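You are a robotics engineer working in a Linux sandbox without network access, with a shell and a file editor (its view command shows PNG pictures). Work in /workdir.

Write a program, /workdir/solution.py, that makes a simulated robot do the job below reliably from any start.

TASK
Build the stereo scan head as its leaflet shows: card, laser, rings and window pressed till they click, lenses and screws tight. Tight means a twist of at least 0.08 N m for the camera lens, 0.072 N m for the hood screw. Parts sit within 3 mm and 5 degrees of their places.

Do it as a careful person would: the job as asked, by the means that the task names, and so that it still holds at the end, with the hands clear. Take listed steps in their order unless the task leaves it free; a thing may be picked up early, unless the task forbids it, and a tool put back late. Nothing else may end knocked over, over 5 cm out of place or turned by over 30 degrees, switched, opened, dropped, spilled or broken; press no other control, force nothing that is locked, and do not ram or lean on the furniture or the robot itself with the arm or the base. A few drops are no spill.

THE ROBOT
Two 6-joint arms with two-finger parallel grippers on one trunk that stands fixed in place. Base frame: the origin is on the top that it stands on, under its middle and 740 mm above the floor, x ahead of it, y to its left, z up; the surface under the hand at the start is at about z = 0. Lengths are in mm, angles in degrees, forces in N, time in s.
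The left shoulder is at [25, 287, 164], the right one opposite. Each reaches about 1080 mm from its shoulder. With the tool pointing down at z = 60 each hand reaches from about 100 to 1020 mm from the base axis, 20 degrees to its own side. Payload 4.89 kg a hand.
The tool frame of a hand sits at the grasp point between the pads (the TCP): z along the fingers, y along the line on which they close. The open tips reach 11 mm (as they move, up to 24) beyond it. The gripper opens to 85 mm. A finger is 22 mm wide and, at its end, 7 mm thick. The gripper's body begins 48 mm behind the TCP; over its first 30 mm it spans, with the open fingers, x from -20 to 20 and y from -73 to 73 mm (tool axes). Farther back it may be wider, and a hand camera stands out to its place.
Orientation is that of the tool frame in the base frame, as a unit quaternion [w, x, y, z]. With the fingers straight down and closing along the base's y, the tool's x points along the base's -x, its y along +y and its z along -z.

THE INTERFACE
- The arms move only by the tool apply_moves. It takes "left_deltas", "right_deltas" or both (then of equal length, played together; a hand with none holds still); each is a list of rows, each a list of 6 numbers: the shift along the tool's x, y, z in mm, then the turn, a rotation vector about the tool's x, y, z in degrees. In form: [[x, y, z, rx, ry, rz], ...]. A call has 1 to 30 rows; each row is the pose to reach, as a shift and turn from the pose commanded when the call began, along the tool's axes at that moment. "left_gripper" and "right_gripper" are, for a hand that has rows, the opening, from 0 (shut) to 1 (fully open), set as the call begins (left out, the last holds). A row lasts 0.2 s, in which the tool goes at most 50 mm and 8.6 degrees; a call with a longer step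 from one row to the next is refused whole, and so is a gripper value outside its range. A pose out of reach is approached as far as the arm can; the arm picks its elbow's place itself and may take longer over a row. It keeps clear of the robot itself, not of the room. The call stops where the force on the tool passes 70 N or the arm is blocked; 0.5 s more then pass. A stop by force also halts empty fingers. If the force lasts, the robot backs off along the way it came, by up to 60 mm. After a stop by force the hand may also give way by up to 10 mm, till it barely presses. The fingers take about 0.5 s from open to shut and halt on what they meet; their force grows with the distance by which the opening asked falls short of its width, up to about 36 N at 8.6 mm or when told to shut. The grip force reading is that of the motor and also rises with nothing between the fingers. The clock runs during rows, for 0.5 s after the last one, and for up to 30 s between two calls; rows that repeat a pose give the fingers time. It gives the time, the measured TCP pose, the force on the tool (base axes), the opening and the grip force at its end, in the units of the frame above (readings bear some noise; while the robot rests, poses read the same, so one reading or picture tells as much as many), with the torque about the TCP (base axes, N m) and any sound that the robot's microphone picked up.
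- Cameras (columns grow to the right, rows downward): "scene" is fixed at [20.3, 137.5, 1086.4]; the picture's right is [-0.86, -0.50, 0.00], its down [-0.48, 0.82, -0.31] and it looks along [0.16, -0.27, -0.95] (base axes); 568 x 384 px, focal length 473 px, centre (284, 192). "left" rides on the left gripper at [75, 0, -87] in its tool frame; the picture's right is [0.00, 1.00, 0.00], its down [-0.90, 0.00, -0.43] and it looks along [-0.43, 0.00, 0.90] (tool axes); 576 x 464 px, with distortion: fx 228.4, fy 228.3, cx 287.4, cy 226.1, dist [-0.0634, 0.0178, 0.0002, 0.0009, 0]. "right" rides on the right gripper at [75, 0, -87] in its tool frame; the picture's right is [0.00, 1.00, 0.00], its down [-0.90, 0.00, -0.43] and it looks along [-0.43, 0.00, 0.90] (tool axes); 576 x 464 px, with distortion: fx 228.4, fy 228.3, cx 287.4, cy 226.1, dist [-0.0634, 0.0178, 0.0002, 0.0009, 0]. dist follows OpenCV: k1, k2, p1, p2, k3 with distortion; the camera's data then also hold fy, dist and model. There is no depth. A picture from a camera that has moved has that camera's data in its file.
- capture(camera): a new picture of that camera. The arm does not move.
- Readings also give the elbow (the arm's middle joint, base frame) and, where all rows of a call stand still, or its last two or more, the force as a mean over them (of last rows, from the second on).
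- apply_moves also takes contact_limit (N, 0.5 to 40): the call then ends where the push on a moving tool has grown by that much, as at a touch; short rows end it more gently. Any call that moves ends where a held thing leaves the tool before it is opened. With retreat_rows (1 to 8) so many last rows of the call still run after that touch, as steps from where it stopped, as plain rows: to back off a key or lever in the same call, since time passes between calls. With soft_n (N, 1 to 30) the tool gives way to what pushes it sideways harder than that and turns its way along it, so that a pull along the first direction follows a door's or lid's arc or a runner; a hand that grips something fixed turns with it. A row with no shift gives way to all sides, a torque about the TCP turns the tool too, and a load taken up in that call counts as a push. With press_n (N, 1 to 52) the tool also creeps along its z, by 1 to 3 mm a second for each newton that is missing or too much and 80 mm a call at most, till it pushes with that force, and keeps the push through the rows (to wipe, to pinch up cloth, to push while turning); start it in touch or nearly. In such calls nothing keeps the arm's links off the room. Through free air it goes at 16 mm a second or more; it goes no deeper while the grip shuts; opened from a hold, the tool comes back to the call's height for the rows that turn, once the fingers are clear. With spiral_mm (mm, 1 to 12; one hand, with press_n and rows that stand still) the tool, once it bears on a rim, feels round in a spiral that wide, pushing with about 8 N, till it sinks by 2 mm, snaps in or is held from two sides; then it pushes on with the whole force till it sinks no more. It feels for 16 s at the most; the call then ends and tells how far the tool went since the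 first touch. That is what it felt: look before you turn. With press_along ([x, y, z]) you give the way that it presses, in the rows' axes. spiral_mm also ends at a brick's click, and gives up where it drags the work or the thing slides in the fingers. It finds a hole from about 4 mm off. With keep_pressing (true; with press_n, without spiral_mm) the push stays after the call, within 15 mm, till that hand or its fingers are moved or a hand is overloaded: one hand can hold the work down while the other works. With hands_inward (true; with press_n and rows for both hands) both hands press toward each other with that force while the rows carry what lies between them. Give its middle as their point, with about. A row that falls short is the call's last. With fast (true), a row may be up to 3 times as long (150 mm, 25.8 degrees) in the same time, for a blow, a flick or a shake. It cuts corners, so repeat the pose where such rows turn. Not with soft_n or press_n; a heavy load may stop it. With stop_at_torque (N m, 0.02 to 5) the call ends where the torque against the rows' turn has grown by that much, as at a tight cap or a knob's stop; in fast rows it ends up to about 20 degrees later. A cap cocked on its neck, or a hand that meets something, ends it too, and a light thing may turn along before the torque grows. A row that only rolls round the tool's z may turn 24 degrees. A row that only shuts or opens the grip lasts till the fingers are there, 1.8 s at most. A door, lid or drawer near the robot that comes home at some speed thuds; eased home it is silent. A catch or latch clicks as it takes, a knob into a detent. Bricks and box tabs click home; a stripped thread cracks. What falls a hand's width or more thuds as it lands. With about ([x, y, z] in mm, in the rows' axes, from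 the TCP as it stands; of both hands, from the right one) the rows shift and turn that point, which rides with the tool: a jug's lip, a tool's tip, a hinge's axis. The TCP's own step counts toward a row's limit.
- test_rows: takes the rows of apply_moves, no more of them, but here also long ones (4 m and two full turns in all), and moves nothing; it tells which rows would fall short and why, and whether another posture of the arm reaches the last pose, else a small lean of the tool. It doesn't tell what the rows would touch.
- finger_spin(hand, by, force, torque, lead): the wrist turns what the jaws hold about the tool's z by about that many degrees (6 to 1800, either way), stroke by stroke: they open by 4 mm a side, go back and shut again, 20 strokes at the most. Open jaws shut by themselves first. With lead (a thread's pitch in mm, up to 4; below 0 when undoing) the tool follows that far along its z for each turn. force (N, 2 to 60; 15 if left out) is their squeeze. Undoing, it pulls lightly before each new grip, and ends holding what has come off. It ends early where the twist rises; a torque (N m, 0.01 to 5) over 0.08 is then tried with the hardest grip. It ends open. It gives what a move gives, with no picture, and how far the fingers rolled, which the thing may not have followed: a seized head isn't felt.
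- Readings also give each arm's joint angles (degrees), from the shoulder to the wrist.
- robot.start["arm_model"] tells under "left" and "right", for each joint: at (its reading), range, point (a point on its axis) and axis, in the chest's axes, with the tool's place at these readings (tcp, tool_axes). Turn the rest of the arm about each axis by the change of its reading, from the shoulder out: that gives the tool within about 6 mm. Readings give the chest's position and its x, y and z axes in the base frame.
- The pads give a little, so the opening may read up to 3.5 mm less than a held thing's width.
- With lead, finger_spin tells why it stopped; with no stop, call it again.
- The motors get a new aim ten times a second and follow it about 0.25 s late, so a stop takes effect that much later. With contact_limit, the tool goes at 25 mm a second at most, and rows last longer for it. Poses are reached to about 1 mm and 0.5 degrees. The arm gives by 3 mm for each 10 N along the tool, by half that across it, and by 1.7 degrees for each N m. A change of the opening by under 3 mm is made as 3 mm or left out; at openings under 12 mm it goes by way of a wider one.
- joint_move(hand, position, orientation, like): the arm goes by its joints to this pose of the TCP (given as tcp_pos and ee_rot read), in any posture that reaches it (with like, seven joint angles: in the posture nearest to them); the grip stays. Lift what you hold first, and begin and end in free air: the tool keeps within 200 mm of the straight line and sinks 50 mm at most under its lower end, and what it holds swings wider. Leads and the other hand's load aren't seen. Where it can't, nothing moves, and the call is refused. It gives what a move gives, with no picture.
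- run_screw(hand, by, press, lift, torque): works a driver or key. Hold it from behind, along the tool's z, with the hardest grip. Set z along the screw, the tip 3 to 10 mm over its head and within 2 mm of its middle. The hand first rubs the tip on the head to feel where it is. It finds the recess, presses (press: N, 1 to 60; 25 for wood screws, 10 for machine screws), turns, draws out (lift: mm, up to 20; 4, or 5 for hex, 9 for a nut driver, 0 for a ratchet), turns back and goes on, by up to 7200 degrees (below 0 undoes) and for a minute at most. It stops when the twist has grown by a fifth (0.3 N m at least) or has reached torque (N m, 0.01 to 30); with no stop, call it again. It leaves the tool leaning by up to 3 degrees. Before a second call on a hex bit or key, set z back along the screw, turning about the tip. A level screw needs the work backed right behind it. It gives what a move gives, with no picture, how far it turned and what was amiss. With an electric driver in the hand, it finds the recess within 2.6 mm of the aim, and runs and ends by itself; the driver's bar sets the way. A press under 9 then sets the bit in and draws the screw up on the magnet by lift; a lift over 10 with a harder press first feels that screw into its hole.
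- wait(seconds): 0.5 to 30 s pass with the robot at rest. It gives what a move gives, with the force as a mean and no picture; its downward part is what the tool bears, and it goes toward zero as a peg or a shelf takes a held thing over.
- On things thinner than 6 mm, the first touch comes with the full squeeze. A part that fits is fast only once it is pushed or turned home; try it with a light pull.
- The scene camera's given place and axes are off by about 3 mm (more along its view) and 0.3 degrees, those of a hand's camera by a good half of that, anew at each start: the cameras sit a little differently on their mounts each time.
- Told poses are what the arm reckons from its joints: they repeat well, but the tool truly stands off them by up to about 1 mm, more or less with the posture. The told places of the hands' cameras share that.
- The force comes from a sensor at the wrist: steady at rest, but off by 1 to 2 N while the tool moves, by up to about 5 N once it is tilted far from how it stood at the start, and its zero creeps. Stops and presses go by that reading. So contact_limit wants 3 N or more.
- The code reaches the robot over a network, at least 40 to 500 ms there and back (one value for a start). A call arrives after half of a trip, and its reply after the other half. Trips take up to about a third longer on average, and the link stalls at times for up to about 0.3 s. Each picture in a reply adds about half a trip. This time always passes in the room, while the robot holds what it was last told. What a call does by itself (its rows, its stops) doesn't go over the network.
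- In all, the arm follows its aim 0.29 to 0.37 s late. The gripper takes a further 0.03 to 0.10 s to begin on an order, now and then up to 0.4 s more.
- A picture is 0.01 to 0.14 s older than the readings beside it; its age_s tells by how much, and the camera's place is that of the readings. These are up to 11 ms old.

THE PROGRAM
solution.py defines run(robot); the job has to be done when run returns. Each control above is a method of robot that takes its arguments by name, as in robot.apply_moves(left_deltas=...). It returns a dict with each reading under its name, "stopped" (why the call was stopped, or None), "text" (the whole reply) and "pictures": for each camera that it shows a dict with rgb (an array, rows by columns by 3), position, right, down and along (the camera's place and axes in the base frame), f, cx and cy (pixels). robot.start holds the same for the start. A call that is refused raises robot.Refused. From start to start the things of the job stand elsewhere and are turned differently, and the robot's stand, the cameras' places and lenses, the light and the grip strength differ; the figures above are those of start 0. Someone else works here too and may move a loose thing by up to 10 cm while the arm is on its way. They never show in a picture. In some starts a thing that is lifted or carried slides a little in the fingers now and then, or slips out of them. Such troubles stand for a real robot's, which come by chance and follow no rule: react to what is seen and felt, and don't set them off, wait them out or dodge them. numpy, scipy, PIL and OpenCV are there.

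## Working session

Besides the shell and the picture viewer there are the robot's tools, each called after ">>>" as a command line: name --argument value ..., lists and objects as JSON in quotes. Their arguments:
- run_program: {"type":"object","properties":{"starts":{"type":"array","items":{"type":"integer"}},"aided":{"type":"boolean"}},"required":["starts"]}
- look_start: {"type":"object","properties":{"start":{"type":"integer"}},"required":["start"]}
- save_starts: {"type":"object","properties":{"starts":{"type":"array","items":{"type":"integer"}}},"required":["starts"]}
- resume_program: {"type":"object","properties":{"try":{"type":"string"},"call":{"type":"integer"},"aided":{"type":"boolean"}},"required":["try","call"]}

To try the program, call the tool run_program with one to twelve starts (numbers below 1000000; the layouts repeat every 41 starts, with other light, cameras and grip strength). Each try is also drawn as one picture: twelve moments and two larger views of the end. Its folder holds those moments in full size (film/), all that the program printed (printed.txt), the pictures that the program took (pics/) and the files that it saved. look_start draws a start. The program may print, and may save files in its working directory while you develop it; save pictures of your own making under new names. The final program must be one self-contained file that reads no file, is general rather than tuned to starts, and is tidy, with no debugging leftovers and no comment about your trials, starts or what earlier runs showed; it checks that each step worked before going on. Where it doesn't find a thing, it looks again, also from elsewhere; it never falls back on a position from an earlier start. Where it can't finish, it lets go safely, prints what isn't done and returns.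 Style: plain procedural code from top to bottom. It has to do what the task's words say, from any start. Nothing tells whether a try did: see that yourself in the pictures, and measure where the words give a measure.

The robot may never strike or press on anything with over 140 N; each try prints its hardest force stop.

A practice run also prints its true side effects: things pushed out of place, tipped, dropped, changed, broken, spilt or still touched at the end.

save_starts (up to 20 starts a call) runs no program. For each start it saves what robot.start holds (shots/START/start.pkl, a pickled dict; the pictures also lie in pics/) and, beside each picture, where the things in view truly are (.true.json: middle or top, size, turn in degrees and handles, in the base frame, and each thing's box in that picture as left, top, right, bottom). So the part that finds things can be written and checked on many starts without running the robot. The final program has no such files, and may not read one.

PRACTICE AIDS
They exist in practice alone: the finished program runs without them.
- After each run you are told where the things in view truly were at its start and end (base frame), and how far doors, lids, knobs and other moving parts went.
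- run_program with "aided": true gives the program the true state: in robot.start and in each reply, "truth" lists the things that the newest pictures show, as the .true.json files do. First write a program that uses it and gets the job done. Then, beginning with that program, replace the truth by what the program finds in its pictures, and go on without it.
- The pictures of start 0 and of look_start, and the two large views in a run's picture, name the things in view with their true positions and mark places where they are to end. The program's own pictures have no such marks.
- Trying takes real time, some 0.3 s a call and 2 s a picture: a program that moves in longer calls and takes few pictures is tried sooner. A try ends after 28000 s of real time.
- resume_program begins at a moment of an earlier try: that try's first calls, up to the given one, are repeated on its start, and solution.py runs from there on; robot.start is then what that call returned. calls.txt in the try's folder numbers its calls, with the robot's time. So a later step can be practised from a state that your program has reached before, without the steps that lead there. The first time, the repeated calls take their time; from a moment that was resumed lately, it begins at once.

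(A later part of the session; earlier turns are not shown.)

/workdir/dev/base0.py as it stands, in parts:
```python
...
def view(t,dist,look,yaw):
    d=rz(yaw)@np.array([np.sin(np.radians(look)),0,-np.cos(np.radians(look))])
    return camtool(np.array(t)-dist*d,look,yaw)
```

View /workdir/v/a.png

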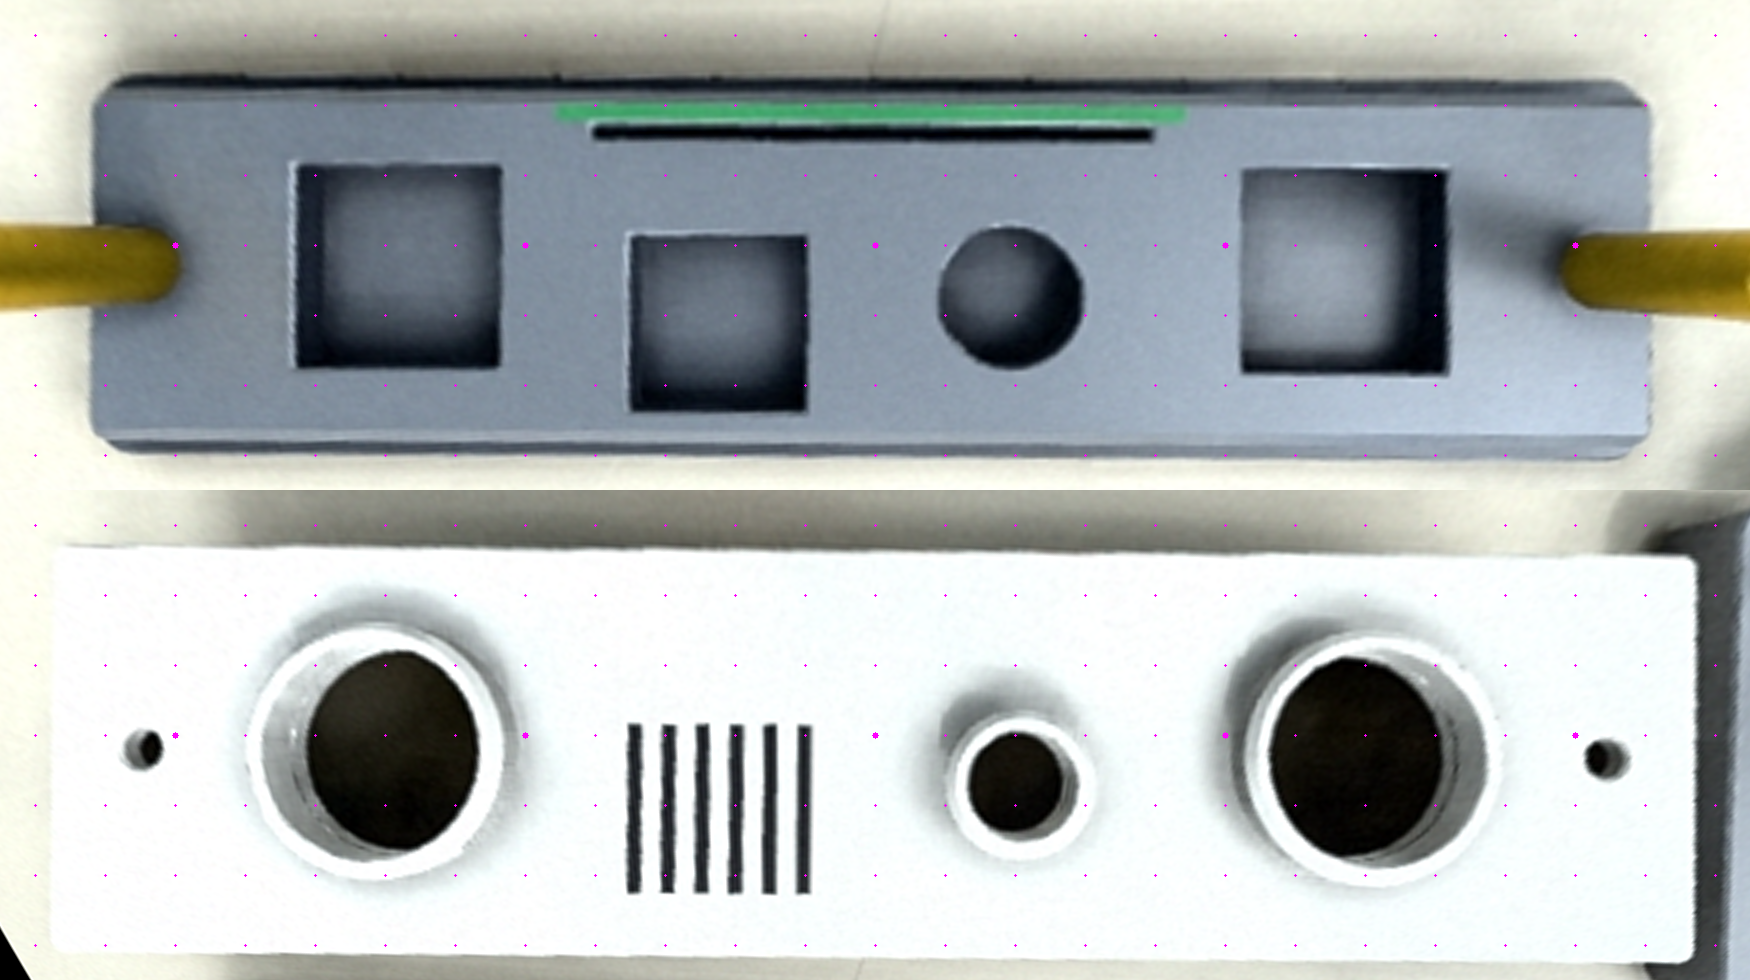

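```bash
cd /workdir; mkdir -p src; cat > src/a_geometry.py <<'EOF'
import itertools

import cv2
import numpy as np
from scipy.spatial.transform import Rotation

HANDS = ("left", "right")
OTHER = {"left": "right", "right": "left"}
UP = np.array([0.0, 0.0, 1.0])


class Trouble(Exception):
    """A step did not work out."""


# ---------------------------------------------------------------- frames (4 x 4, mm and degrees)

def frame(position=(0, 0, 0), axes=np.eye(3)):
    result = np.eye(4)
    result[:3, :3] = axes
    result[:3, 3] = position
    return result


def shift(x=0.0, y=0.0, z=0.0):
    return frame((x, y, z))


def turn(x=0.0, y=0.0, z=0.0):
    return frame(axes=cv2.Rodrigues(np.radians([x, y, z]))[0])


def twist(six):
    return shift(*six[:3]) @ turn(*six[3:])


def untwist(pose):
    return np.r_[pose[:3, 3], Rotation.from_matrix(pose[:3, :3]).as_rotvec(degrees=True)]


def inverse(pose):
    return frame(-pose[:3, :3].T @ pose[:3, 3], pose[:3, :3].T)


def carry(pose, points):
    return np.asarray(points, float) @ pose[:3, :3].T + pose[:3, 3]


def unit(vector):
    return vector / np.maximum(np.linalg.norm(vector, axis=-1, keepdims=True), 1e-9)


def heading(vector):
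    return np.degrees(np.arctan2(vector[1], vector[0]))


def angle_between(a, b):
    return np.degrees(np.arccos(np.clip(unit(a) @ unit(b), -1, 1)))


def fingers_down(position, yaw):
    """Tool pose that points straight down; the hand camera looks along the heading yaw."""
    return shift(*position) @ turn(z=yaw) @ turn(y=180)


# ---------------------------------------------------------------- shapes

def block(length, width, z0, z1, tint=None, x=0.0, y=0.0, corner=0.5):
    """A box standing on the part's x-y plane; tint names the colour that sets it off."""
    return {"middle": np.array([x, y, (z0 + z1) / 2]), "half": np.array([length, width, z1 - z0]) / 2,
            "corner": corner, "round": False, "tint": tint}


def drum(diameter, z0, z1, tint=None, x=0.0, y=0.0):
    return dict(block(diameter, diameter, z0, z1, tint, x, y, diameter / 2), round=True)


def distance_to(solid, points):
    """Distance of points (in the solid's part frame) from the solid; below zero inside it."""
    offset = np.abs(points - solid["middle"])
    if solid["round"]:
        offset = np.stack([np.hypot(offset[..., 0], offset[..., 1]), offset[..., 2]], -1) - solid["half"][1:]
    else:
        offset = offset - solid["half"]
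    return np.linalg.norm(np.maximum(offset, 0), axis=-1) + np.minimum(offset.max(-1), 0)


def ray_span(solid, eye, points, shrink=0.15):
    """Where the rays from eye (0) through points (1) enter and leave the solid."""
    start, way, half = eye - solid["middle"], points - eye, solid["half"] - shrink
    way = np.where(np.abs(way) < 1e-9, 1e-9, way)
    a, b = (-half - start) / way, (half - start) / way
    enter, leave = np.minimum(a, b).max(1), np.maximum(a, b).min(1)
    if solid["round"]:
        square = (way[:, :2] ** 2).sum(1)
        nearest = -(way[:, :2] @ start[:2]) / square
        depth = nearest ** 2 - (start[:2] @ start[:2] - half[0] ** 2) / square
        root = np.sqrt(np.maximum(depth, 0))
        enter, leave = np.maximum(enter, nearest - root), np.minimum(leave, nearest + root)
    return enter, leave


def perimeter(solid, spacing):
    """Points round the solid's cross-section, with their outward normals."""
    corner = solid["corner"]
    core = solid["half"][:2] - corner
    count = max(int(np.ceil(corner * np.pi / 2 / spacing)), 3) if solid["round"] else 0
    points, normals = [], []
    for quarter, signs in enumerate([(1, 1), (-1, 1), (-1, -1), (1, -1)]):
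        for angle in (quarter + (np.arange(count) + 0.5) / max(count, 1)) * np.pi / 2:
            normals.append([np.cos(angle), np.sin(angle)])
            points.append(corner * np.array(normals[-1]))
        if not solid["round"]:
            normal = np.round([np.cos((quarter + 1) * np.pi / 2), np.sin((quarter + 1) * np.pi / 2)])
            first = core * signs + corner * normal
            last = 2 * (first @ normal) * normal - first
            steps = max(int(np.linalg.norm(last - first) / spacing), 1)
            for share in (np.arange(steps) + 1) / (steps + 1):
                normals.append(normal)
                points.append(first + share * (last - first))
    return np.array(points) + solid["middle"][:2], np.array(normals)


def outline(solid, eye, spacing):
    """Points on the solid's contour as seen from eye, with tangents and outward normals."""
    z0, z1 = solid["middle"][2] - solid["half"][2], solid["middle"][2] + solid["half"][2]
    flat, side = perimeter(solid, spacing)
    side = np.c_[side, np.zeros(len(side))]
    facing = ((eye[:2] - flat) * side[:, :2]).sum(1) > 0
    points, tangents, normals = [], [], []
    for z, cap in ((z0, -UP), (z1, UP)):
        on = facing != ((eye[2] - z) * cap[2] > 0)
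        points.append(np.c_[flat[on], np.full(on.sum(), z)])
        tangents.append(np.cross(UP, side[on]))
        normals.append(side[on] + cap)
    core = solid["half"][:2] - solid["corner"]
    pivots = solid["middle"][:2] + core * np.array([(1, 1), (-1, 1), (-1, -1), (1, -1)])
    ways = pivots - eye[:2]
    reach = np.linalg.norm(ways, axis=1)
    if facing.any() and reach.min() > solid["corner"]:
        ahead = unit(solid["middle"][:2] - eye[:2])
        angles = np.arctan2(ahead[0] * ways[:, 1] - ahead[1] * ways[:, 0], ways @ ahead)
        steps = max(int((z1 - z0) / spacing), 1)
        heights = z0 + (z1 - z0) * (np.arange(steps) + 1) / (steps + 1)
        for sign in (1, -1):
            graze = sign * angles + np.arcsin(solid["corner"] / reach)
            angle = np.arctan2(ahead[1], ahead[0]) + sign * (graze.max() + np.pi / 2)
            normal = np.array([np.cos(angle), np.sin(angle), 0])
            foot = pivots[graze.argmax()] + solid["corner"] * normal[:2]
            points.append(np.c_[np.tile(foot, (steps, 1)), heights])
            tangents.append(np.tile(UP, (steps, 1)))
            normals.append(np.tile(normal, (steps, 1)))
    return np.vstack(points), np.vstack(tangents), np.vstack(normals)


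def rim(solid, eye, spacing):
    """The edge of the solid's top face (a pocket's mouth, a print), where eye is above it."""
    z = solid["middle"][2] + solid["half"][2]
    flat, side = perimeter(solid, spacing)
    points, side = np.c_[flat, np.full(len(flat), z)], np.c_[side, np.zeros(len(side))]
    on = unit(eye - points)[:, 2] > 0.25
    return points[on], np.cross(UP, side[on]), side[on]
EOF
cat > src/c_vision.py <<'EOF'


# ---------------------------------------------------------------- pictures and model fitting

TINTS = {"dark": (-0.33, -0.34, -0.33), "light": (0.33, 0.34, 0.33), "red": (1.0, -1.0, 0.0),
         "blue": (-1.0, 0.0, 1.0), "green": (-0.6, 1.0, -0.4), "yellow": (0.5, 0.5, -1.0)}
mount = {hand: np.eye(4) for hand in HANDS}


def develop(picture, hand, tool, opening):
    """A hand camera's picture, scaled so that the bright bench is neutral and about 1."""
    rgb = picture["rgb"].astype(np.float32)
    upper = rgb[:250:4, ::4].reshape(-1, 3)
    level = upper.sum(1)
    white = np.median(upper[level >= np.percentile(level, 60)], axis=0)
    axes = np.array([picture["right"], picture["down"], picture["along"]], float).T
    return {"hand": hand, "tool": tool, "opening": opening, "rgb": cv2.GaussianBlur(rgb / white, (0, 0), 0.6),
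            "told": frame(picture["position"], Rotation.from_matrix(axes).as_matrix()),
            "focal": np.array([picture["f"], picture.get("fy", picture["f"])]),
            "centre": np.array([picture["cx"], picture["cy"]]), "dist": np.array(picture.get("dist", np.zeros(5)))}


def camera(shot):
    return shot["told"] @ mount[shot["hand"]]


def project(shot, points, eye=None):
    """Pixels of base-frame points; those behind the camera or far off its view land outside."""
    local = carry(inverse(camera(shot) if eye is None else eye), points)
    x, y = np.moveaxis(local[..., :2] / np.maximum(local[..., 2:], 1e-3), -1, 0)
    k1, k2, p1, p2, k3 = shot["dist"]
    square = np.minimum(x * x + y * y, 4.0)
    radial = 1 + square * (k1 + square * (k2 + square * k3))
    bent = np.stack([x * radial + 2 * p1 * x * y + p2 * (square + 2 * x * x),
                     y * radial + p1 * (square + 2 * y * y) + 2 * p2 * x * y], -1)
    return np.clip(bent * shot["focal"] + shot["centre"], -1e4, 1e4)


def sample(image, pixels):
    pixels = pixels.astype(np.float32)
    return cv2.remap(image, pixels[..., 0], pixels[..., 1], cv2.INTER_LINEAR, borderMode=cv2.BORDER_REPLICATE)


def in_view(shot, points, screens=(), border=4):
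    """Which points are in the picture and not behind the gripper or one of the screens."""
    pixels = project(shot, points)
    height, width = shot["rgb"].shape[:2]
    seen = (pixels > border).all(1) & (pixels < (width - border, height - border)).all(1)
    eye = camera(shot)[:3, 3]
    for pose, solids in [(shot["tool"], gripper_solids(shot["opening"])), *screens]:
        back = inverse(pose)
        local_eye, local = carry(back, eye), carry(back, points)
        for solid in solids:
            enter, leave = ray_span(solid, local_eye, local, -1.2)
            seen &= ~((enter < leave) & (leave > 0) & (enter < 1.0))
    return seen


def visible_edges(model, pose, shot, screens=(), spacing=2.0):
    """The model's edge points that this picture should show: points, tangents, normals, colours."""
    eye = carry(inverse(pose), camera(shot)[:3, 3])
    found = []
    for kind, solids in ((outline, model["solids"]), (rim, model.get("marks", ()))):
        for solid in solids:
            if solid["tint"] is None:
                continue
            points, tangents, normals = kind(solid, eye, spacing)
            keep = np.ones(len(points), bool)
            for other in model["solids"]:
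                if other is not solid and len(points):
                    enter, leave = ray_span(other, eye, points, 0.15 if kind is rim else -0.1)
                    alike = kind is outline and other["tint"] == solid["tint"]
                    keep &= ~((enter < leave) & ((enter < 1) | alike))
            colours = np.tile(TINTS[solid["tint"]], (len(points), 1))
            found.append(np.c_[points, tangents, normals, colours][keep])
    edges = np.vstack(found)
    return edges[in_view(shot, carry(pose, edges[:, :3]), screens)] if len(edges) else edges


def match_edges(shot, pose, edges, reach):
    """For each edge point, the nearby step in its colour: pixel, direction across, strength."""
    at = project(shot, carry(pose, edges[:, :3]))
    along = unit(project(shot, carry(pose, edges[:, :3] + 0.1 * edges[:, 3:6])) - at)
    across = np.c_[-along[:, 1], along[:, 0]]
    outward = project(shot, carry(pose, edges[:, :3] + 0.1 * edges[:, 6:9])) - at
    across *= np.where((across * outward).sum(1) < 0, -1, 1)[:, None]
    steps = np.arange(-reach - 1.5, reach + 1.51, 0.5)
    line = at[:, None] + steps[:, None] * across[:, None]
    colour = sum(sample(shot["rgb"], line + side * along[:, None]) for side in (-1, 0, 1)) / 3
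    level = (colour * edges[:, None, 9:12]).sum(2)
    drop, steps = level[:, :-4] - level[:, 4:], steps[2:-2]
    peak = (drop[:, 1:-1] >= drop[:, :-2]) & (drop[:, 1:-1] >= drop[:, 2:])
    merit = np.where(peak, drop[:, 1:-1], 0) * np.exp(-0.5 * (steps[1:-1] / reach) ** 2)
    best, rows = merit.argmax(1) + 1, np.arange(len(at))
    before, top, after = drop[rows, best - 1], drop[rows, best], drop[rows, best + 1]
    offset = steps[best] + 0.25 * np.clip((after - before) / np.maximum(2 * top - before - after, 1e-6), -1, 1)
    return at + offset[:, None] * across, across, np.where(merit.max(1) > 0, top, 0), offset


def fit(model, pose, shots, slack, pivot=None, reaches=(6, 4, 2.5, 2), screens=(), calibrate=False):
    """Move pose till the model's edges lie on those in the pictures.

    slack: how far it may be off, in the axes of pivot (three shifts, three turns). With
    calibrate the camera's place on its mount is refined too. Returns the pose, the share
    of edge points that were found in place, and how many were in view.
    """
    pivot = shift(*pose[:3, 3]) if pivot is None else pivot
    local, hand = inverse(pivot) @ pose, shots[0]["hand"]
    slack = np.r_[slack, 0.4, [2.0, 2.0, 2.0, 0.25, 0.25, 0.25] if calibrate else np.zeros(6)]
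    free = np.flatnonzero(slack)
    change = np.r_[np.zeros(7), untwist(mount[hand])]
    share = count = 0
    for reach in reaches:
        pose = pivot @ twist(change[:6]) @ local
        matches = []
        for shot in shots:
            edges = visible_edges(model, pose, shot, screens)
            if len(edges):
                matches.append((shot, edges[:, :3], *match_edges(shot, pose, edges, reach)))
        count = sum(len(match[1]) for match in matches)
        if count < 8:
            return pose, 0.0, count
        strength = np.concatenate([match[4] for match in matches])
        trust = np.clip(strength / 0.12 - 0.15, 0, 1)

        def misfit(values):
            moved, parts = pivot @ twist(values[:6]) @ local, []
            for shot, points, pixels, across, _, _ in matches:
                eye = shot["told"] @ twist(values[7:]) if calibrate else None
                parts.append(((project(shot, carry(moved, points), eye) - pixels) * across).sum(1))
            return np.concatenate(parts) + values[6]

        error = misfit(change)
        slopes = np.array([misfit(change + 0.01 * np.eye(13)[i]) - error for i in free]).T / 0.01
        step = np.zeros(len(free))
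        for scale in (reach / 2, reach / 3, reach / 5, reach / 5):
            weight = trust / (1 + ((error + slopes @ step) / scale) ** 2) ** 2
            normal = slopes.T @ (slopes * weight[:, None]) + np.diag(slack[free] ** -2.0)
            step = -np.linalg.solve(normal, slopes.T @ (weight * error) + change[free] / slack[free] ** 2)
        change[free] += step
        share = float(np.mean(trust * (np.abs(error + slopes @ step) < 1.0)))
        if calibrate:
            mount[hand] = twist(change[7:])
    return pivot @ twist(change[:6]) @ local, share, count
EOF
cat > src/b_parts.py <<'EOF'


# ---------------------------------------------------------------- the gripper

def tip_reach(opening):
    """How far the finger tips stand beyond the TCP at this opening."""
    return np.sqrt(57.5 ** 2 - (opening / 2 - 5.7) ** 2) - 33.0


def gripper_solids(opening):
    tip, half = tip_reach(opening), opening / 2
    solids = [block(40, 80, -80, -46)]
    for side in (1, -1):
        solids += [block(22, 8, tip - 38, tip, y=side * (half + 4)),
                   block(22, 14, tip - 38, tip - 5, y=side * (half + 7)),
                   block(36, 34 + 0.3 * half, -80, tip - 40, y=side * (0.85 * half + 14))]
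    return solids
EOF
cat > dev/lib.py <<'EOF'
import glob,pickle,json,sys,os,time
for _f in sorted(glob.glob('/workdir/src/*.py')): exec(compile(open(_f).read(),_f,'exec'))
np.set_printoptions(precision=2, suppress=True, linewidth=170)
def grid(ims,n,path='/workdir/v/a.png'):
    h=max(i.shape[0] for i in ims); w=max(i.shape[1] for i in ims)
    ims=[cv2.copyMakeBorder(i,0,h-i.shape[0],0,w-i.shape[1],cv2.BORDER_CONSTANT) for i in ims]
    while len(ims)%n: ims.append(np.zeros_like(ims[0]))
    cv2.imwrite(path,np.vstack([np.hstack(ims[i:i+n]) for i in range(0,len(ims),n)])[...,::-1])
def u8(shot): return np.clip(shot['rgb']*225,0,255).astype(np.uint8)
def overlay(shot,items,s=3,half=None,at=None,screens=()):
    pts=[]
    for model,pose in items:
        e=visible_edges(model,pose,shot,screens)
        if len(e): pts.append(project(shot,carry(pose,e[:,:3])))
    im=u8(shot); H,W=im.shape[:2]
    al=np.vstack(pts) if pts else np.array([[W/2,H/2]])
    if at is not None: al=project(shot,np.atleast_2d(at))
    if half is None: lo=np.maximum(al.min(0)-12,0).astype(int); hi=np.minimum(al.max(0)+12,(W,H)).astype(int)
    else:
        c=np.clip((al.min(0)+al.max(0))/2,half,np.array((W,H))-half); lo=(c-half).astype(int); hi=lo+2*np.array(half)
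    im=cv2.resize(im[lo[1]:hi[1],lo[0]:hi[0]],None,fx=s,fy=s,interpolation=cv2.INTER_CUBIC)
    for k,P in enumerate(pts):
        for p in P: cv2.circle(im,tuple((((p-lo+0.5)*s-0.5)*16).astype(int)),16,[(255,0,255),(0,255,0),(0,255,255)][k%3],-1,cv2.LINE_AA,4)
    return im
def rect(shot,T,xr,yr,s,tick=10):
    xs=np.arange(xr[0],xr[1],1/s); ys=np.arange(yr[1],yr[0],-1/s)
    X=np.stack(np.broadcast_arrays(xs[None,:],ys[:,None],0.),-1)
    uv=project(shot,carry(T,X)).astype(np.float32)
    im=cv2.remap(u8(shot),uv[...,0],uv[...,1],cv2.INTER_CUBIC)
    if tick:
        for x in range(-600,600,tick):
            for y in range(-600,600,tick):
                if xr[0]<=x<xr[1] and yr[0]<y<=yr[1]: cv2.circle(im,(int((x-xr[0])*s),int((yr[1]-y)*s)),3 if (x%50==0 and y%50==0) else 1,(255,0,255),-1)
    return im
def oldshots(run):
    return [dict(develop(s['pic'],s['hand'],frame(*s['pose']),85),tag=s['tag']) for s in pickle.load(open(f'/workdir/runs/{run}/shots.pkl','rb'))]
EOF
cat > dev/m1.py <<'EOF'
from lib import *
SH=oldshots('004_start8')
def chassis(p):
    z=p['z']
    return dict(solids=[block(234,58,0,p['zb'],'dark',corner=p['cr']),block(p['L'],p['W'],p['zb'],z),drum(p['pd'],z,p['pz'],'yellow',x=p['px']),drum(p['pd'],z,p['pz'],'yellow',x=-p['px'])],
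      marks=[block(p['cw'],p['cw'],0,z,'dark',x=p['cx']),block(p['cw'],p['cw'],0,z,'dark',x=-p['cx']),block(p['hw'],p['hw'],0,z,'dark',x=p['hx'],y=p['hy']),drum(p['lw'],0,z,'dark',x=p['lx'],y=p['ly']),block(p['sl'],p['sw'],0,z,'dark',y=p['sy']),drum(p['ph'],0,p['pz'],'dark',x=p['px']),drum(p['ph'],0,p['pz'],'dark',x=-p['px'])])
P=dict(z=14,zb=6,cr=5,L=224,W=48,pd=10,pz=46,px=105,cw=29.5,cx=68,hw=25.5,hx=-22,hy=-8,lw=20.5,lx=19.5,ly=-4,sl=80.5,sw=2.4,sy=19.3,ph=4.5)
def shapefit(make,P,keys,T,shots,slack,calibrate,rounds=4,reaches=(3,2,2)):
    for it in range(rounds):
        T,share,n=fit(make(P),T,shots,slack,reaches=reaches,calibrate=calibrate)
        m=make(P); M=[]
        for s in shots:
            e=visible_edges(m,T,s)
            if len(e): M.append((s,e,*match_edges(s,T,e,2.5)))
        def res(P2,dT,dm,bias):
            out=[]
            for s,e,pix,ac,st,off in M:
                pts=e[:,:3]
                if P2 is not P:
                    e2=visible_edges(make(P2),T,s); d=np.linalg.norm(e[:,None,:3]-e2[None,:,:3],axis=2); j=d.argmin(1)
                    pts=np.where((d.min(1)<0.02)[:,None],e2[j,:3],pts)
                out.append(((project(s,carry(shift(*T[:3,3])@twist(dT)@shift(*-T[:3,3])@T,pts),camera(s)@twist(dm))-pix)*ac).sum(1)+bias)
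            return np.concatenate(out)
        z6=np.zeros(6); r=res(P,z6,z6,0); J=[];pri=[]
        for k in keys: J.append((res(dict(P,**{k:P[k]+0.003}),z6,z6,0)-r)/0.003); pri.append(2)
        for i in np.flatnonzero(slack): J.append((res(P,np.eye(6)[i]*.01,z6,0)-r)/.01); pri.append(slack[i])
        if calibrate:
            for i in range(6): J.append((res(P,z6,np.eye(6)[i]*.01,0)-r)/.01); pri.append(2 if i<3 else .3)
        J.append(np.ones(len(r))); pri.append(0.2)
        J=np.array(J).T; tr=np.clip(np.concatenate([m[4] for m in M])/.12-.15,0,1); st=np.zeros(J.shape[1])
        for sc in (1,.7,.5,.5):
            w=tr/(1+((r+J@st)/sc)**2)**2; N=J.T@(J*w[:,None])+np.diag(np.array(pri,float)**-2); st=-np.linalg.solve(N,J.T@(w*r))
        P=dict(P,**{k:P[k]+st[i] for i,k in enumerate(keys)})
    sd=np.sqrt(np.diag(np.linalg.inv(N)))*.4
    print('share',round(share,2),n,'bias',st[-1].round(2),'pose',T[:3,3],heading(T[:3,0]).round(2),'mount',untwist(mount[shots[0]['hand']]))
    print(' '.join(f'{k}={P[k]:.2f}({sd[i]:.2f})' for i,k in enumerate(keys)))
    return P,T
if __name__=='__main__':
    T=shift(320,-96,0)@turn(z=-91)
    sh=[SH[i] for i in (0,1,2,6,7,8,9,10,11)]
    mount['left']=shift(0,2.5,-1.5)
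    t=time.time(); T,share,n=fit(chassis(P),T,sh,[3,3,0,0,0,2],reaches=(8,6,4,3,2),calibrate=True); print(share,n,time.time()-t,untwist(mount['left']))
    P,T=shapefit(chassis,P,[k for k in P if k not in('L','W','cr')],T,sh,[3,3,0,0,0,2],True)
    pickle.dump(mount,open('m8.pkl','wb'))
    grid([overlay(SH[i],[(chassis(P),T)],3) for i in (0,6)],1)
EOF
cd dev; python3 m1.py
```

```text
0.9040330537330089 4676 0.35706233978271484 [-0.48  2.64  0.15 -0.12  0.01 -0.18]
share 0.96 4699 bias -0.31 pose [319.47 -96.23   0.  ] -91.11 mount [-0.56  2.46  0.4  -0.14  0.03 -0.16]
z=13.64(0.10) zb=5.88(0.17) pd=10.76(0.04) pz=45.72(0.11) px=104.09(0.02) cw=30.04(0.04) cx=68.03(0.02) hw=25.97(0.05) hx=-22.00(0.02) hy=-8.12(0.02) lw=21.00(0.05) lx=20.02(0.03) ly=-4.09(0.03) sl=80.99(0.16) sw=2.51(0.05) sy=19.30(0.01) ph=5.13(0.06)
```

View /workdir/v/a.png

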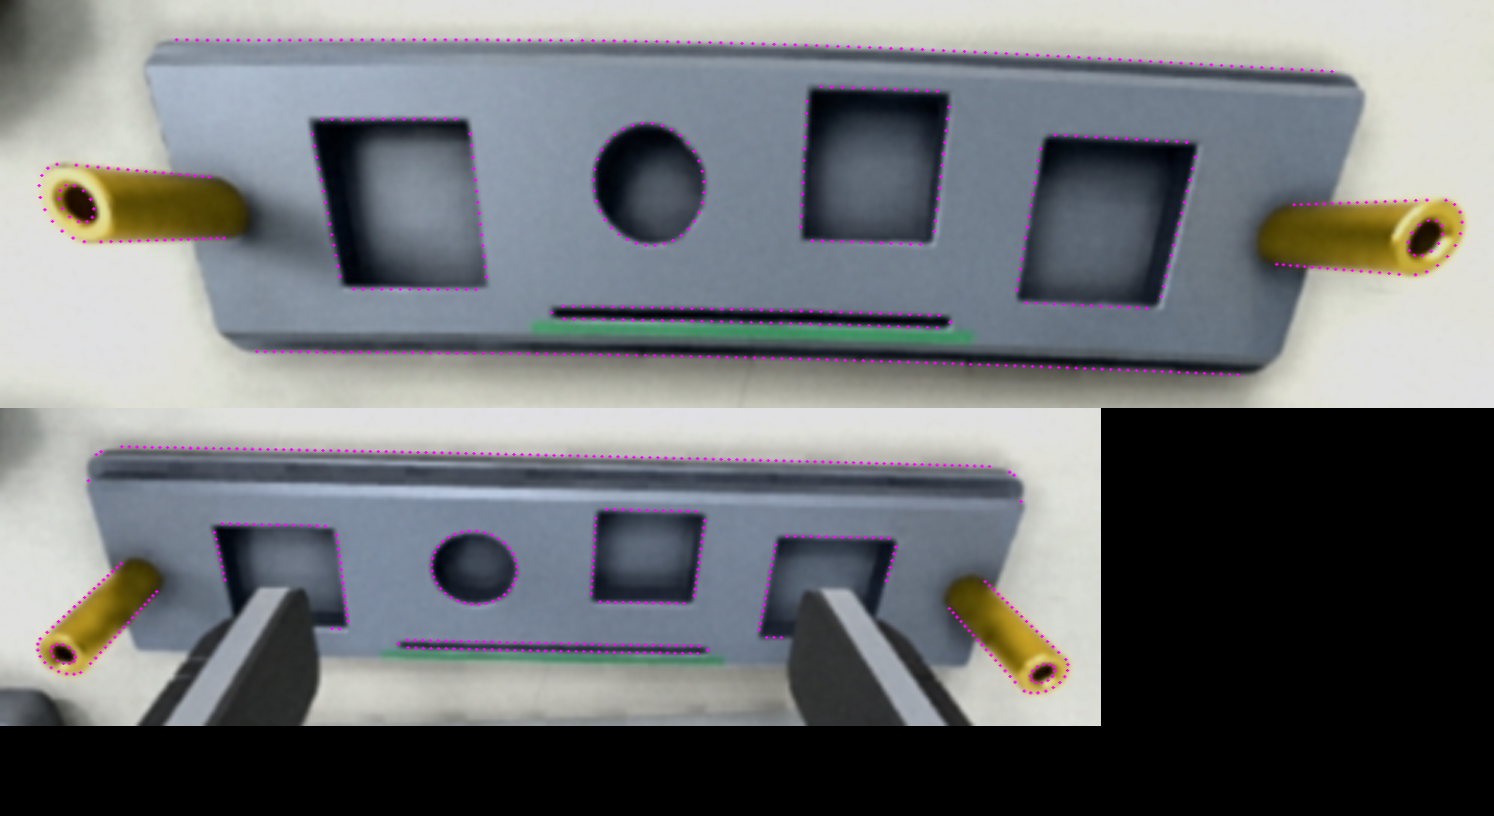

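```bash
cd /workdir/dev; cat > m2.py <<'EOF'
from m1 import *
mount.update(pickle.load(open('m8.pkl','rb')))
ims=[]
def hood(p):
    z=p['z']
    return dict(solids=[block(234,58,0,z,None,corner=2),drum(p['bo'],z,p['bz'],None,x=68),drum(p['bo'],z,p['bz'],None,x=-68),drum(p['wo'],z,p['wz'],None,x=20,y=-4)],
      marks=[block(p['vw'],p['vl'],0,z,'dark',x=p['vx']+p['vp']*(i-2.5),y=p['vy'],corner=0.1) for i in range(6)]+[drum(p['sd'],0,z,'dark',x=s*p['sx']) for s in(1,-1)]+[drum(p['bi'],0,p['bz'],'dark',x=s*68) for s in(1,-1)]+[drum(p['wi'],0,p['wz'],'dark',x=20,y=-4)])
P=dict(z=42,bo=35,bz=49,wo=19.5,wz=49,vw=2,vl=24,vx=-22,vp=4.8,vy=-8,sd=5.6,sx=104,bi=29,wi=14)
T=shift(405,-100,0)@turn(z=-87)
sh=[SH[i] for i in (0,1,2,3,4,5,7,8,9,10,11)]
P,T=shapefit(hood,P,['z','vw','vl','vx','vp','vy','sd','sx','bi','wi','bz','wz'],T,sh,[3,3,0,0,0,2],False)
ims+=[overlay(SH[i],[(hood(P),T)],4,half=(110,55),at=carry(T,[x,0,42])) for i,x in ((1,-40),(3,60),(4,-70),(2,60))]
def module(p): return dict(solids=[block(p['w'],p['w'],0,p['z'],'red',corner=1.5),drum(p['ro'],p['z'],p['rz'],'light')],marks=[drum(p['ri'],0,p['rz']-p['d'],'red')])
P=dict(w=29,z=30,ro=25,rz=36,ri=17,d=1)
P,T=shapefit(module,P,list(P),shift(248,71,0)@turn(z=-16),[SH[i] for i in (12,13,14,6,8)],[3,3,0,0,0,4],False)
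im2=[overlay(SH[i],[(module(P),T)],3,half=(60,60)) for i in (12,13,8)]
def ring(p): return dict(solids=[drum(p['o'],0,p['z'],'dark')],marks=[drum(p['i'],0,p['z'],'light')])
P=dict(o=52,z=12,i=35)
P,T=shapefit(ring,P,list(P),shift(535,195,0),[SH[i] for i in (15,16,17)],[3,3,0,0,0,0],False)
im2+=[overlay(SH[i],[(ring(P),T)],3,half=(60,60)) for i in (15,16)]
def lens(p): return dict(solids=[drum(p['t'],0,p['a'],None),drum(p['b'],p['a'],p['c'],'dark'),drum(p['k'],p['c'],p['top'],'dark')])
P=dict(t=16,a=6,b=24,c=24,k=27,top=41)
T=shift(279,-256,13)@turn(z=-68)@turn(y=87)@shift(z=-20.5)
P,T=shapefit(lens,P,['b','a','c','k'],T,[SH[i] for i in (19,20,21,22,6,2)],[3,3,1,4,4,4],False,reaches=(6,4,2))
print(T[:3,2])
im2+=[overlay(SH[i],[(lens(P),T)],3,half=(60,60)) for i in (19,20,21)]
def win(p): return dict(solids=[drum(p['o'],0,p['z'],'blue')],marks=[drum(p['i'],0,p['z'],'dark')])
P=dict(o=27,z=15,i=19)
P,T=shapefit(win,P,list(P),shift(246,-193,0),[SH[i] for i in (6,10,23,20)],[3,3,0,0,0,0],False)
im2+=[overlay(SH[i],[(win(P),T)],3,half=(60,60)) for i in (10,6)]
grid(ims,2); grid(im2,5,'/workdir/v/b.png')
EOF
python3 m2.py
```

```text
share 0.94 2477 bias 0.01 pose [ 404.8  -100.68    0.  ] -87.25 mount [-0.56  2.46  0.4  -0.14  0.03 -0.16]
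z=43.39(0.02) vw=1.91(0.05) vl=23.89(0.07) vx=-22.06(0.02) vp=4.80(0.00) vy=-7.84(0.03) sd=5.42(0.06) sx=103.84(0.03) bi=29.26(0.05) wi=14.63(0.06) bz=49.20(0.02) wz=49.12(0.04)
share 0.65 337 bias -0.07 pose [248.4   70.94   0.  ] -16.14 mount [-0.56  2.46  0.4  -0.14  0.03 -0.16]
w=28.39(0.10) z=31.13(0.26) ro=25.50(0.08) rz=34.91(0.18) ri=17.00(0.80) d=1.00(0.80)
share 0.69 440 bias -0.11 pose [535.12 194.4    0.  ] 0.0 mount [-0.56  2.46  0.4  -0.14  0.03 -0.16]
o=51.80(0.09) z=11.67(0.07) i=35.55(0.11)
share 0.85 429 bias 0.05 pose [ 271.25 -237.32   12.16] -68.04 mount [-0.56  2.46  0.4  -0.14  0.03 -0.16]
b=23.37(0.10) a=5.41(0.09) c=23.77(0.12) k=27.23(0.10)
[ 0.39 -0.92  0.05]
share 0.92 354 bias -0.11 pose [ 245.54 -193.24    0.  ] 0.0 mount [-0.56  2.46  0.4  -0.14  0.03 -0.16]
o=26.00(0.10) z=15.45(0.05) i=17.92(0.10)
```

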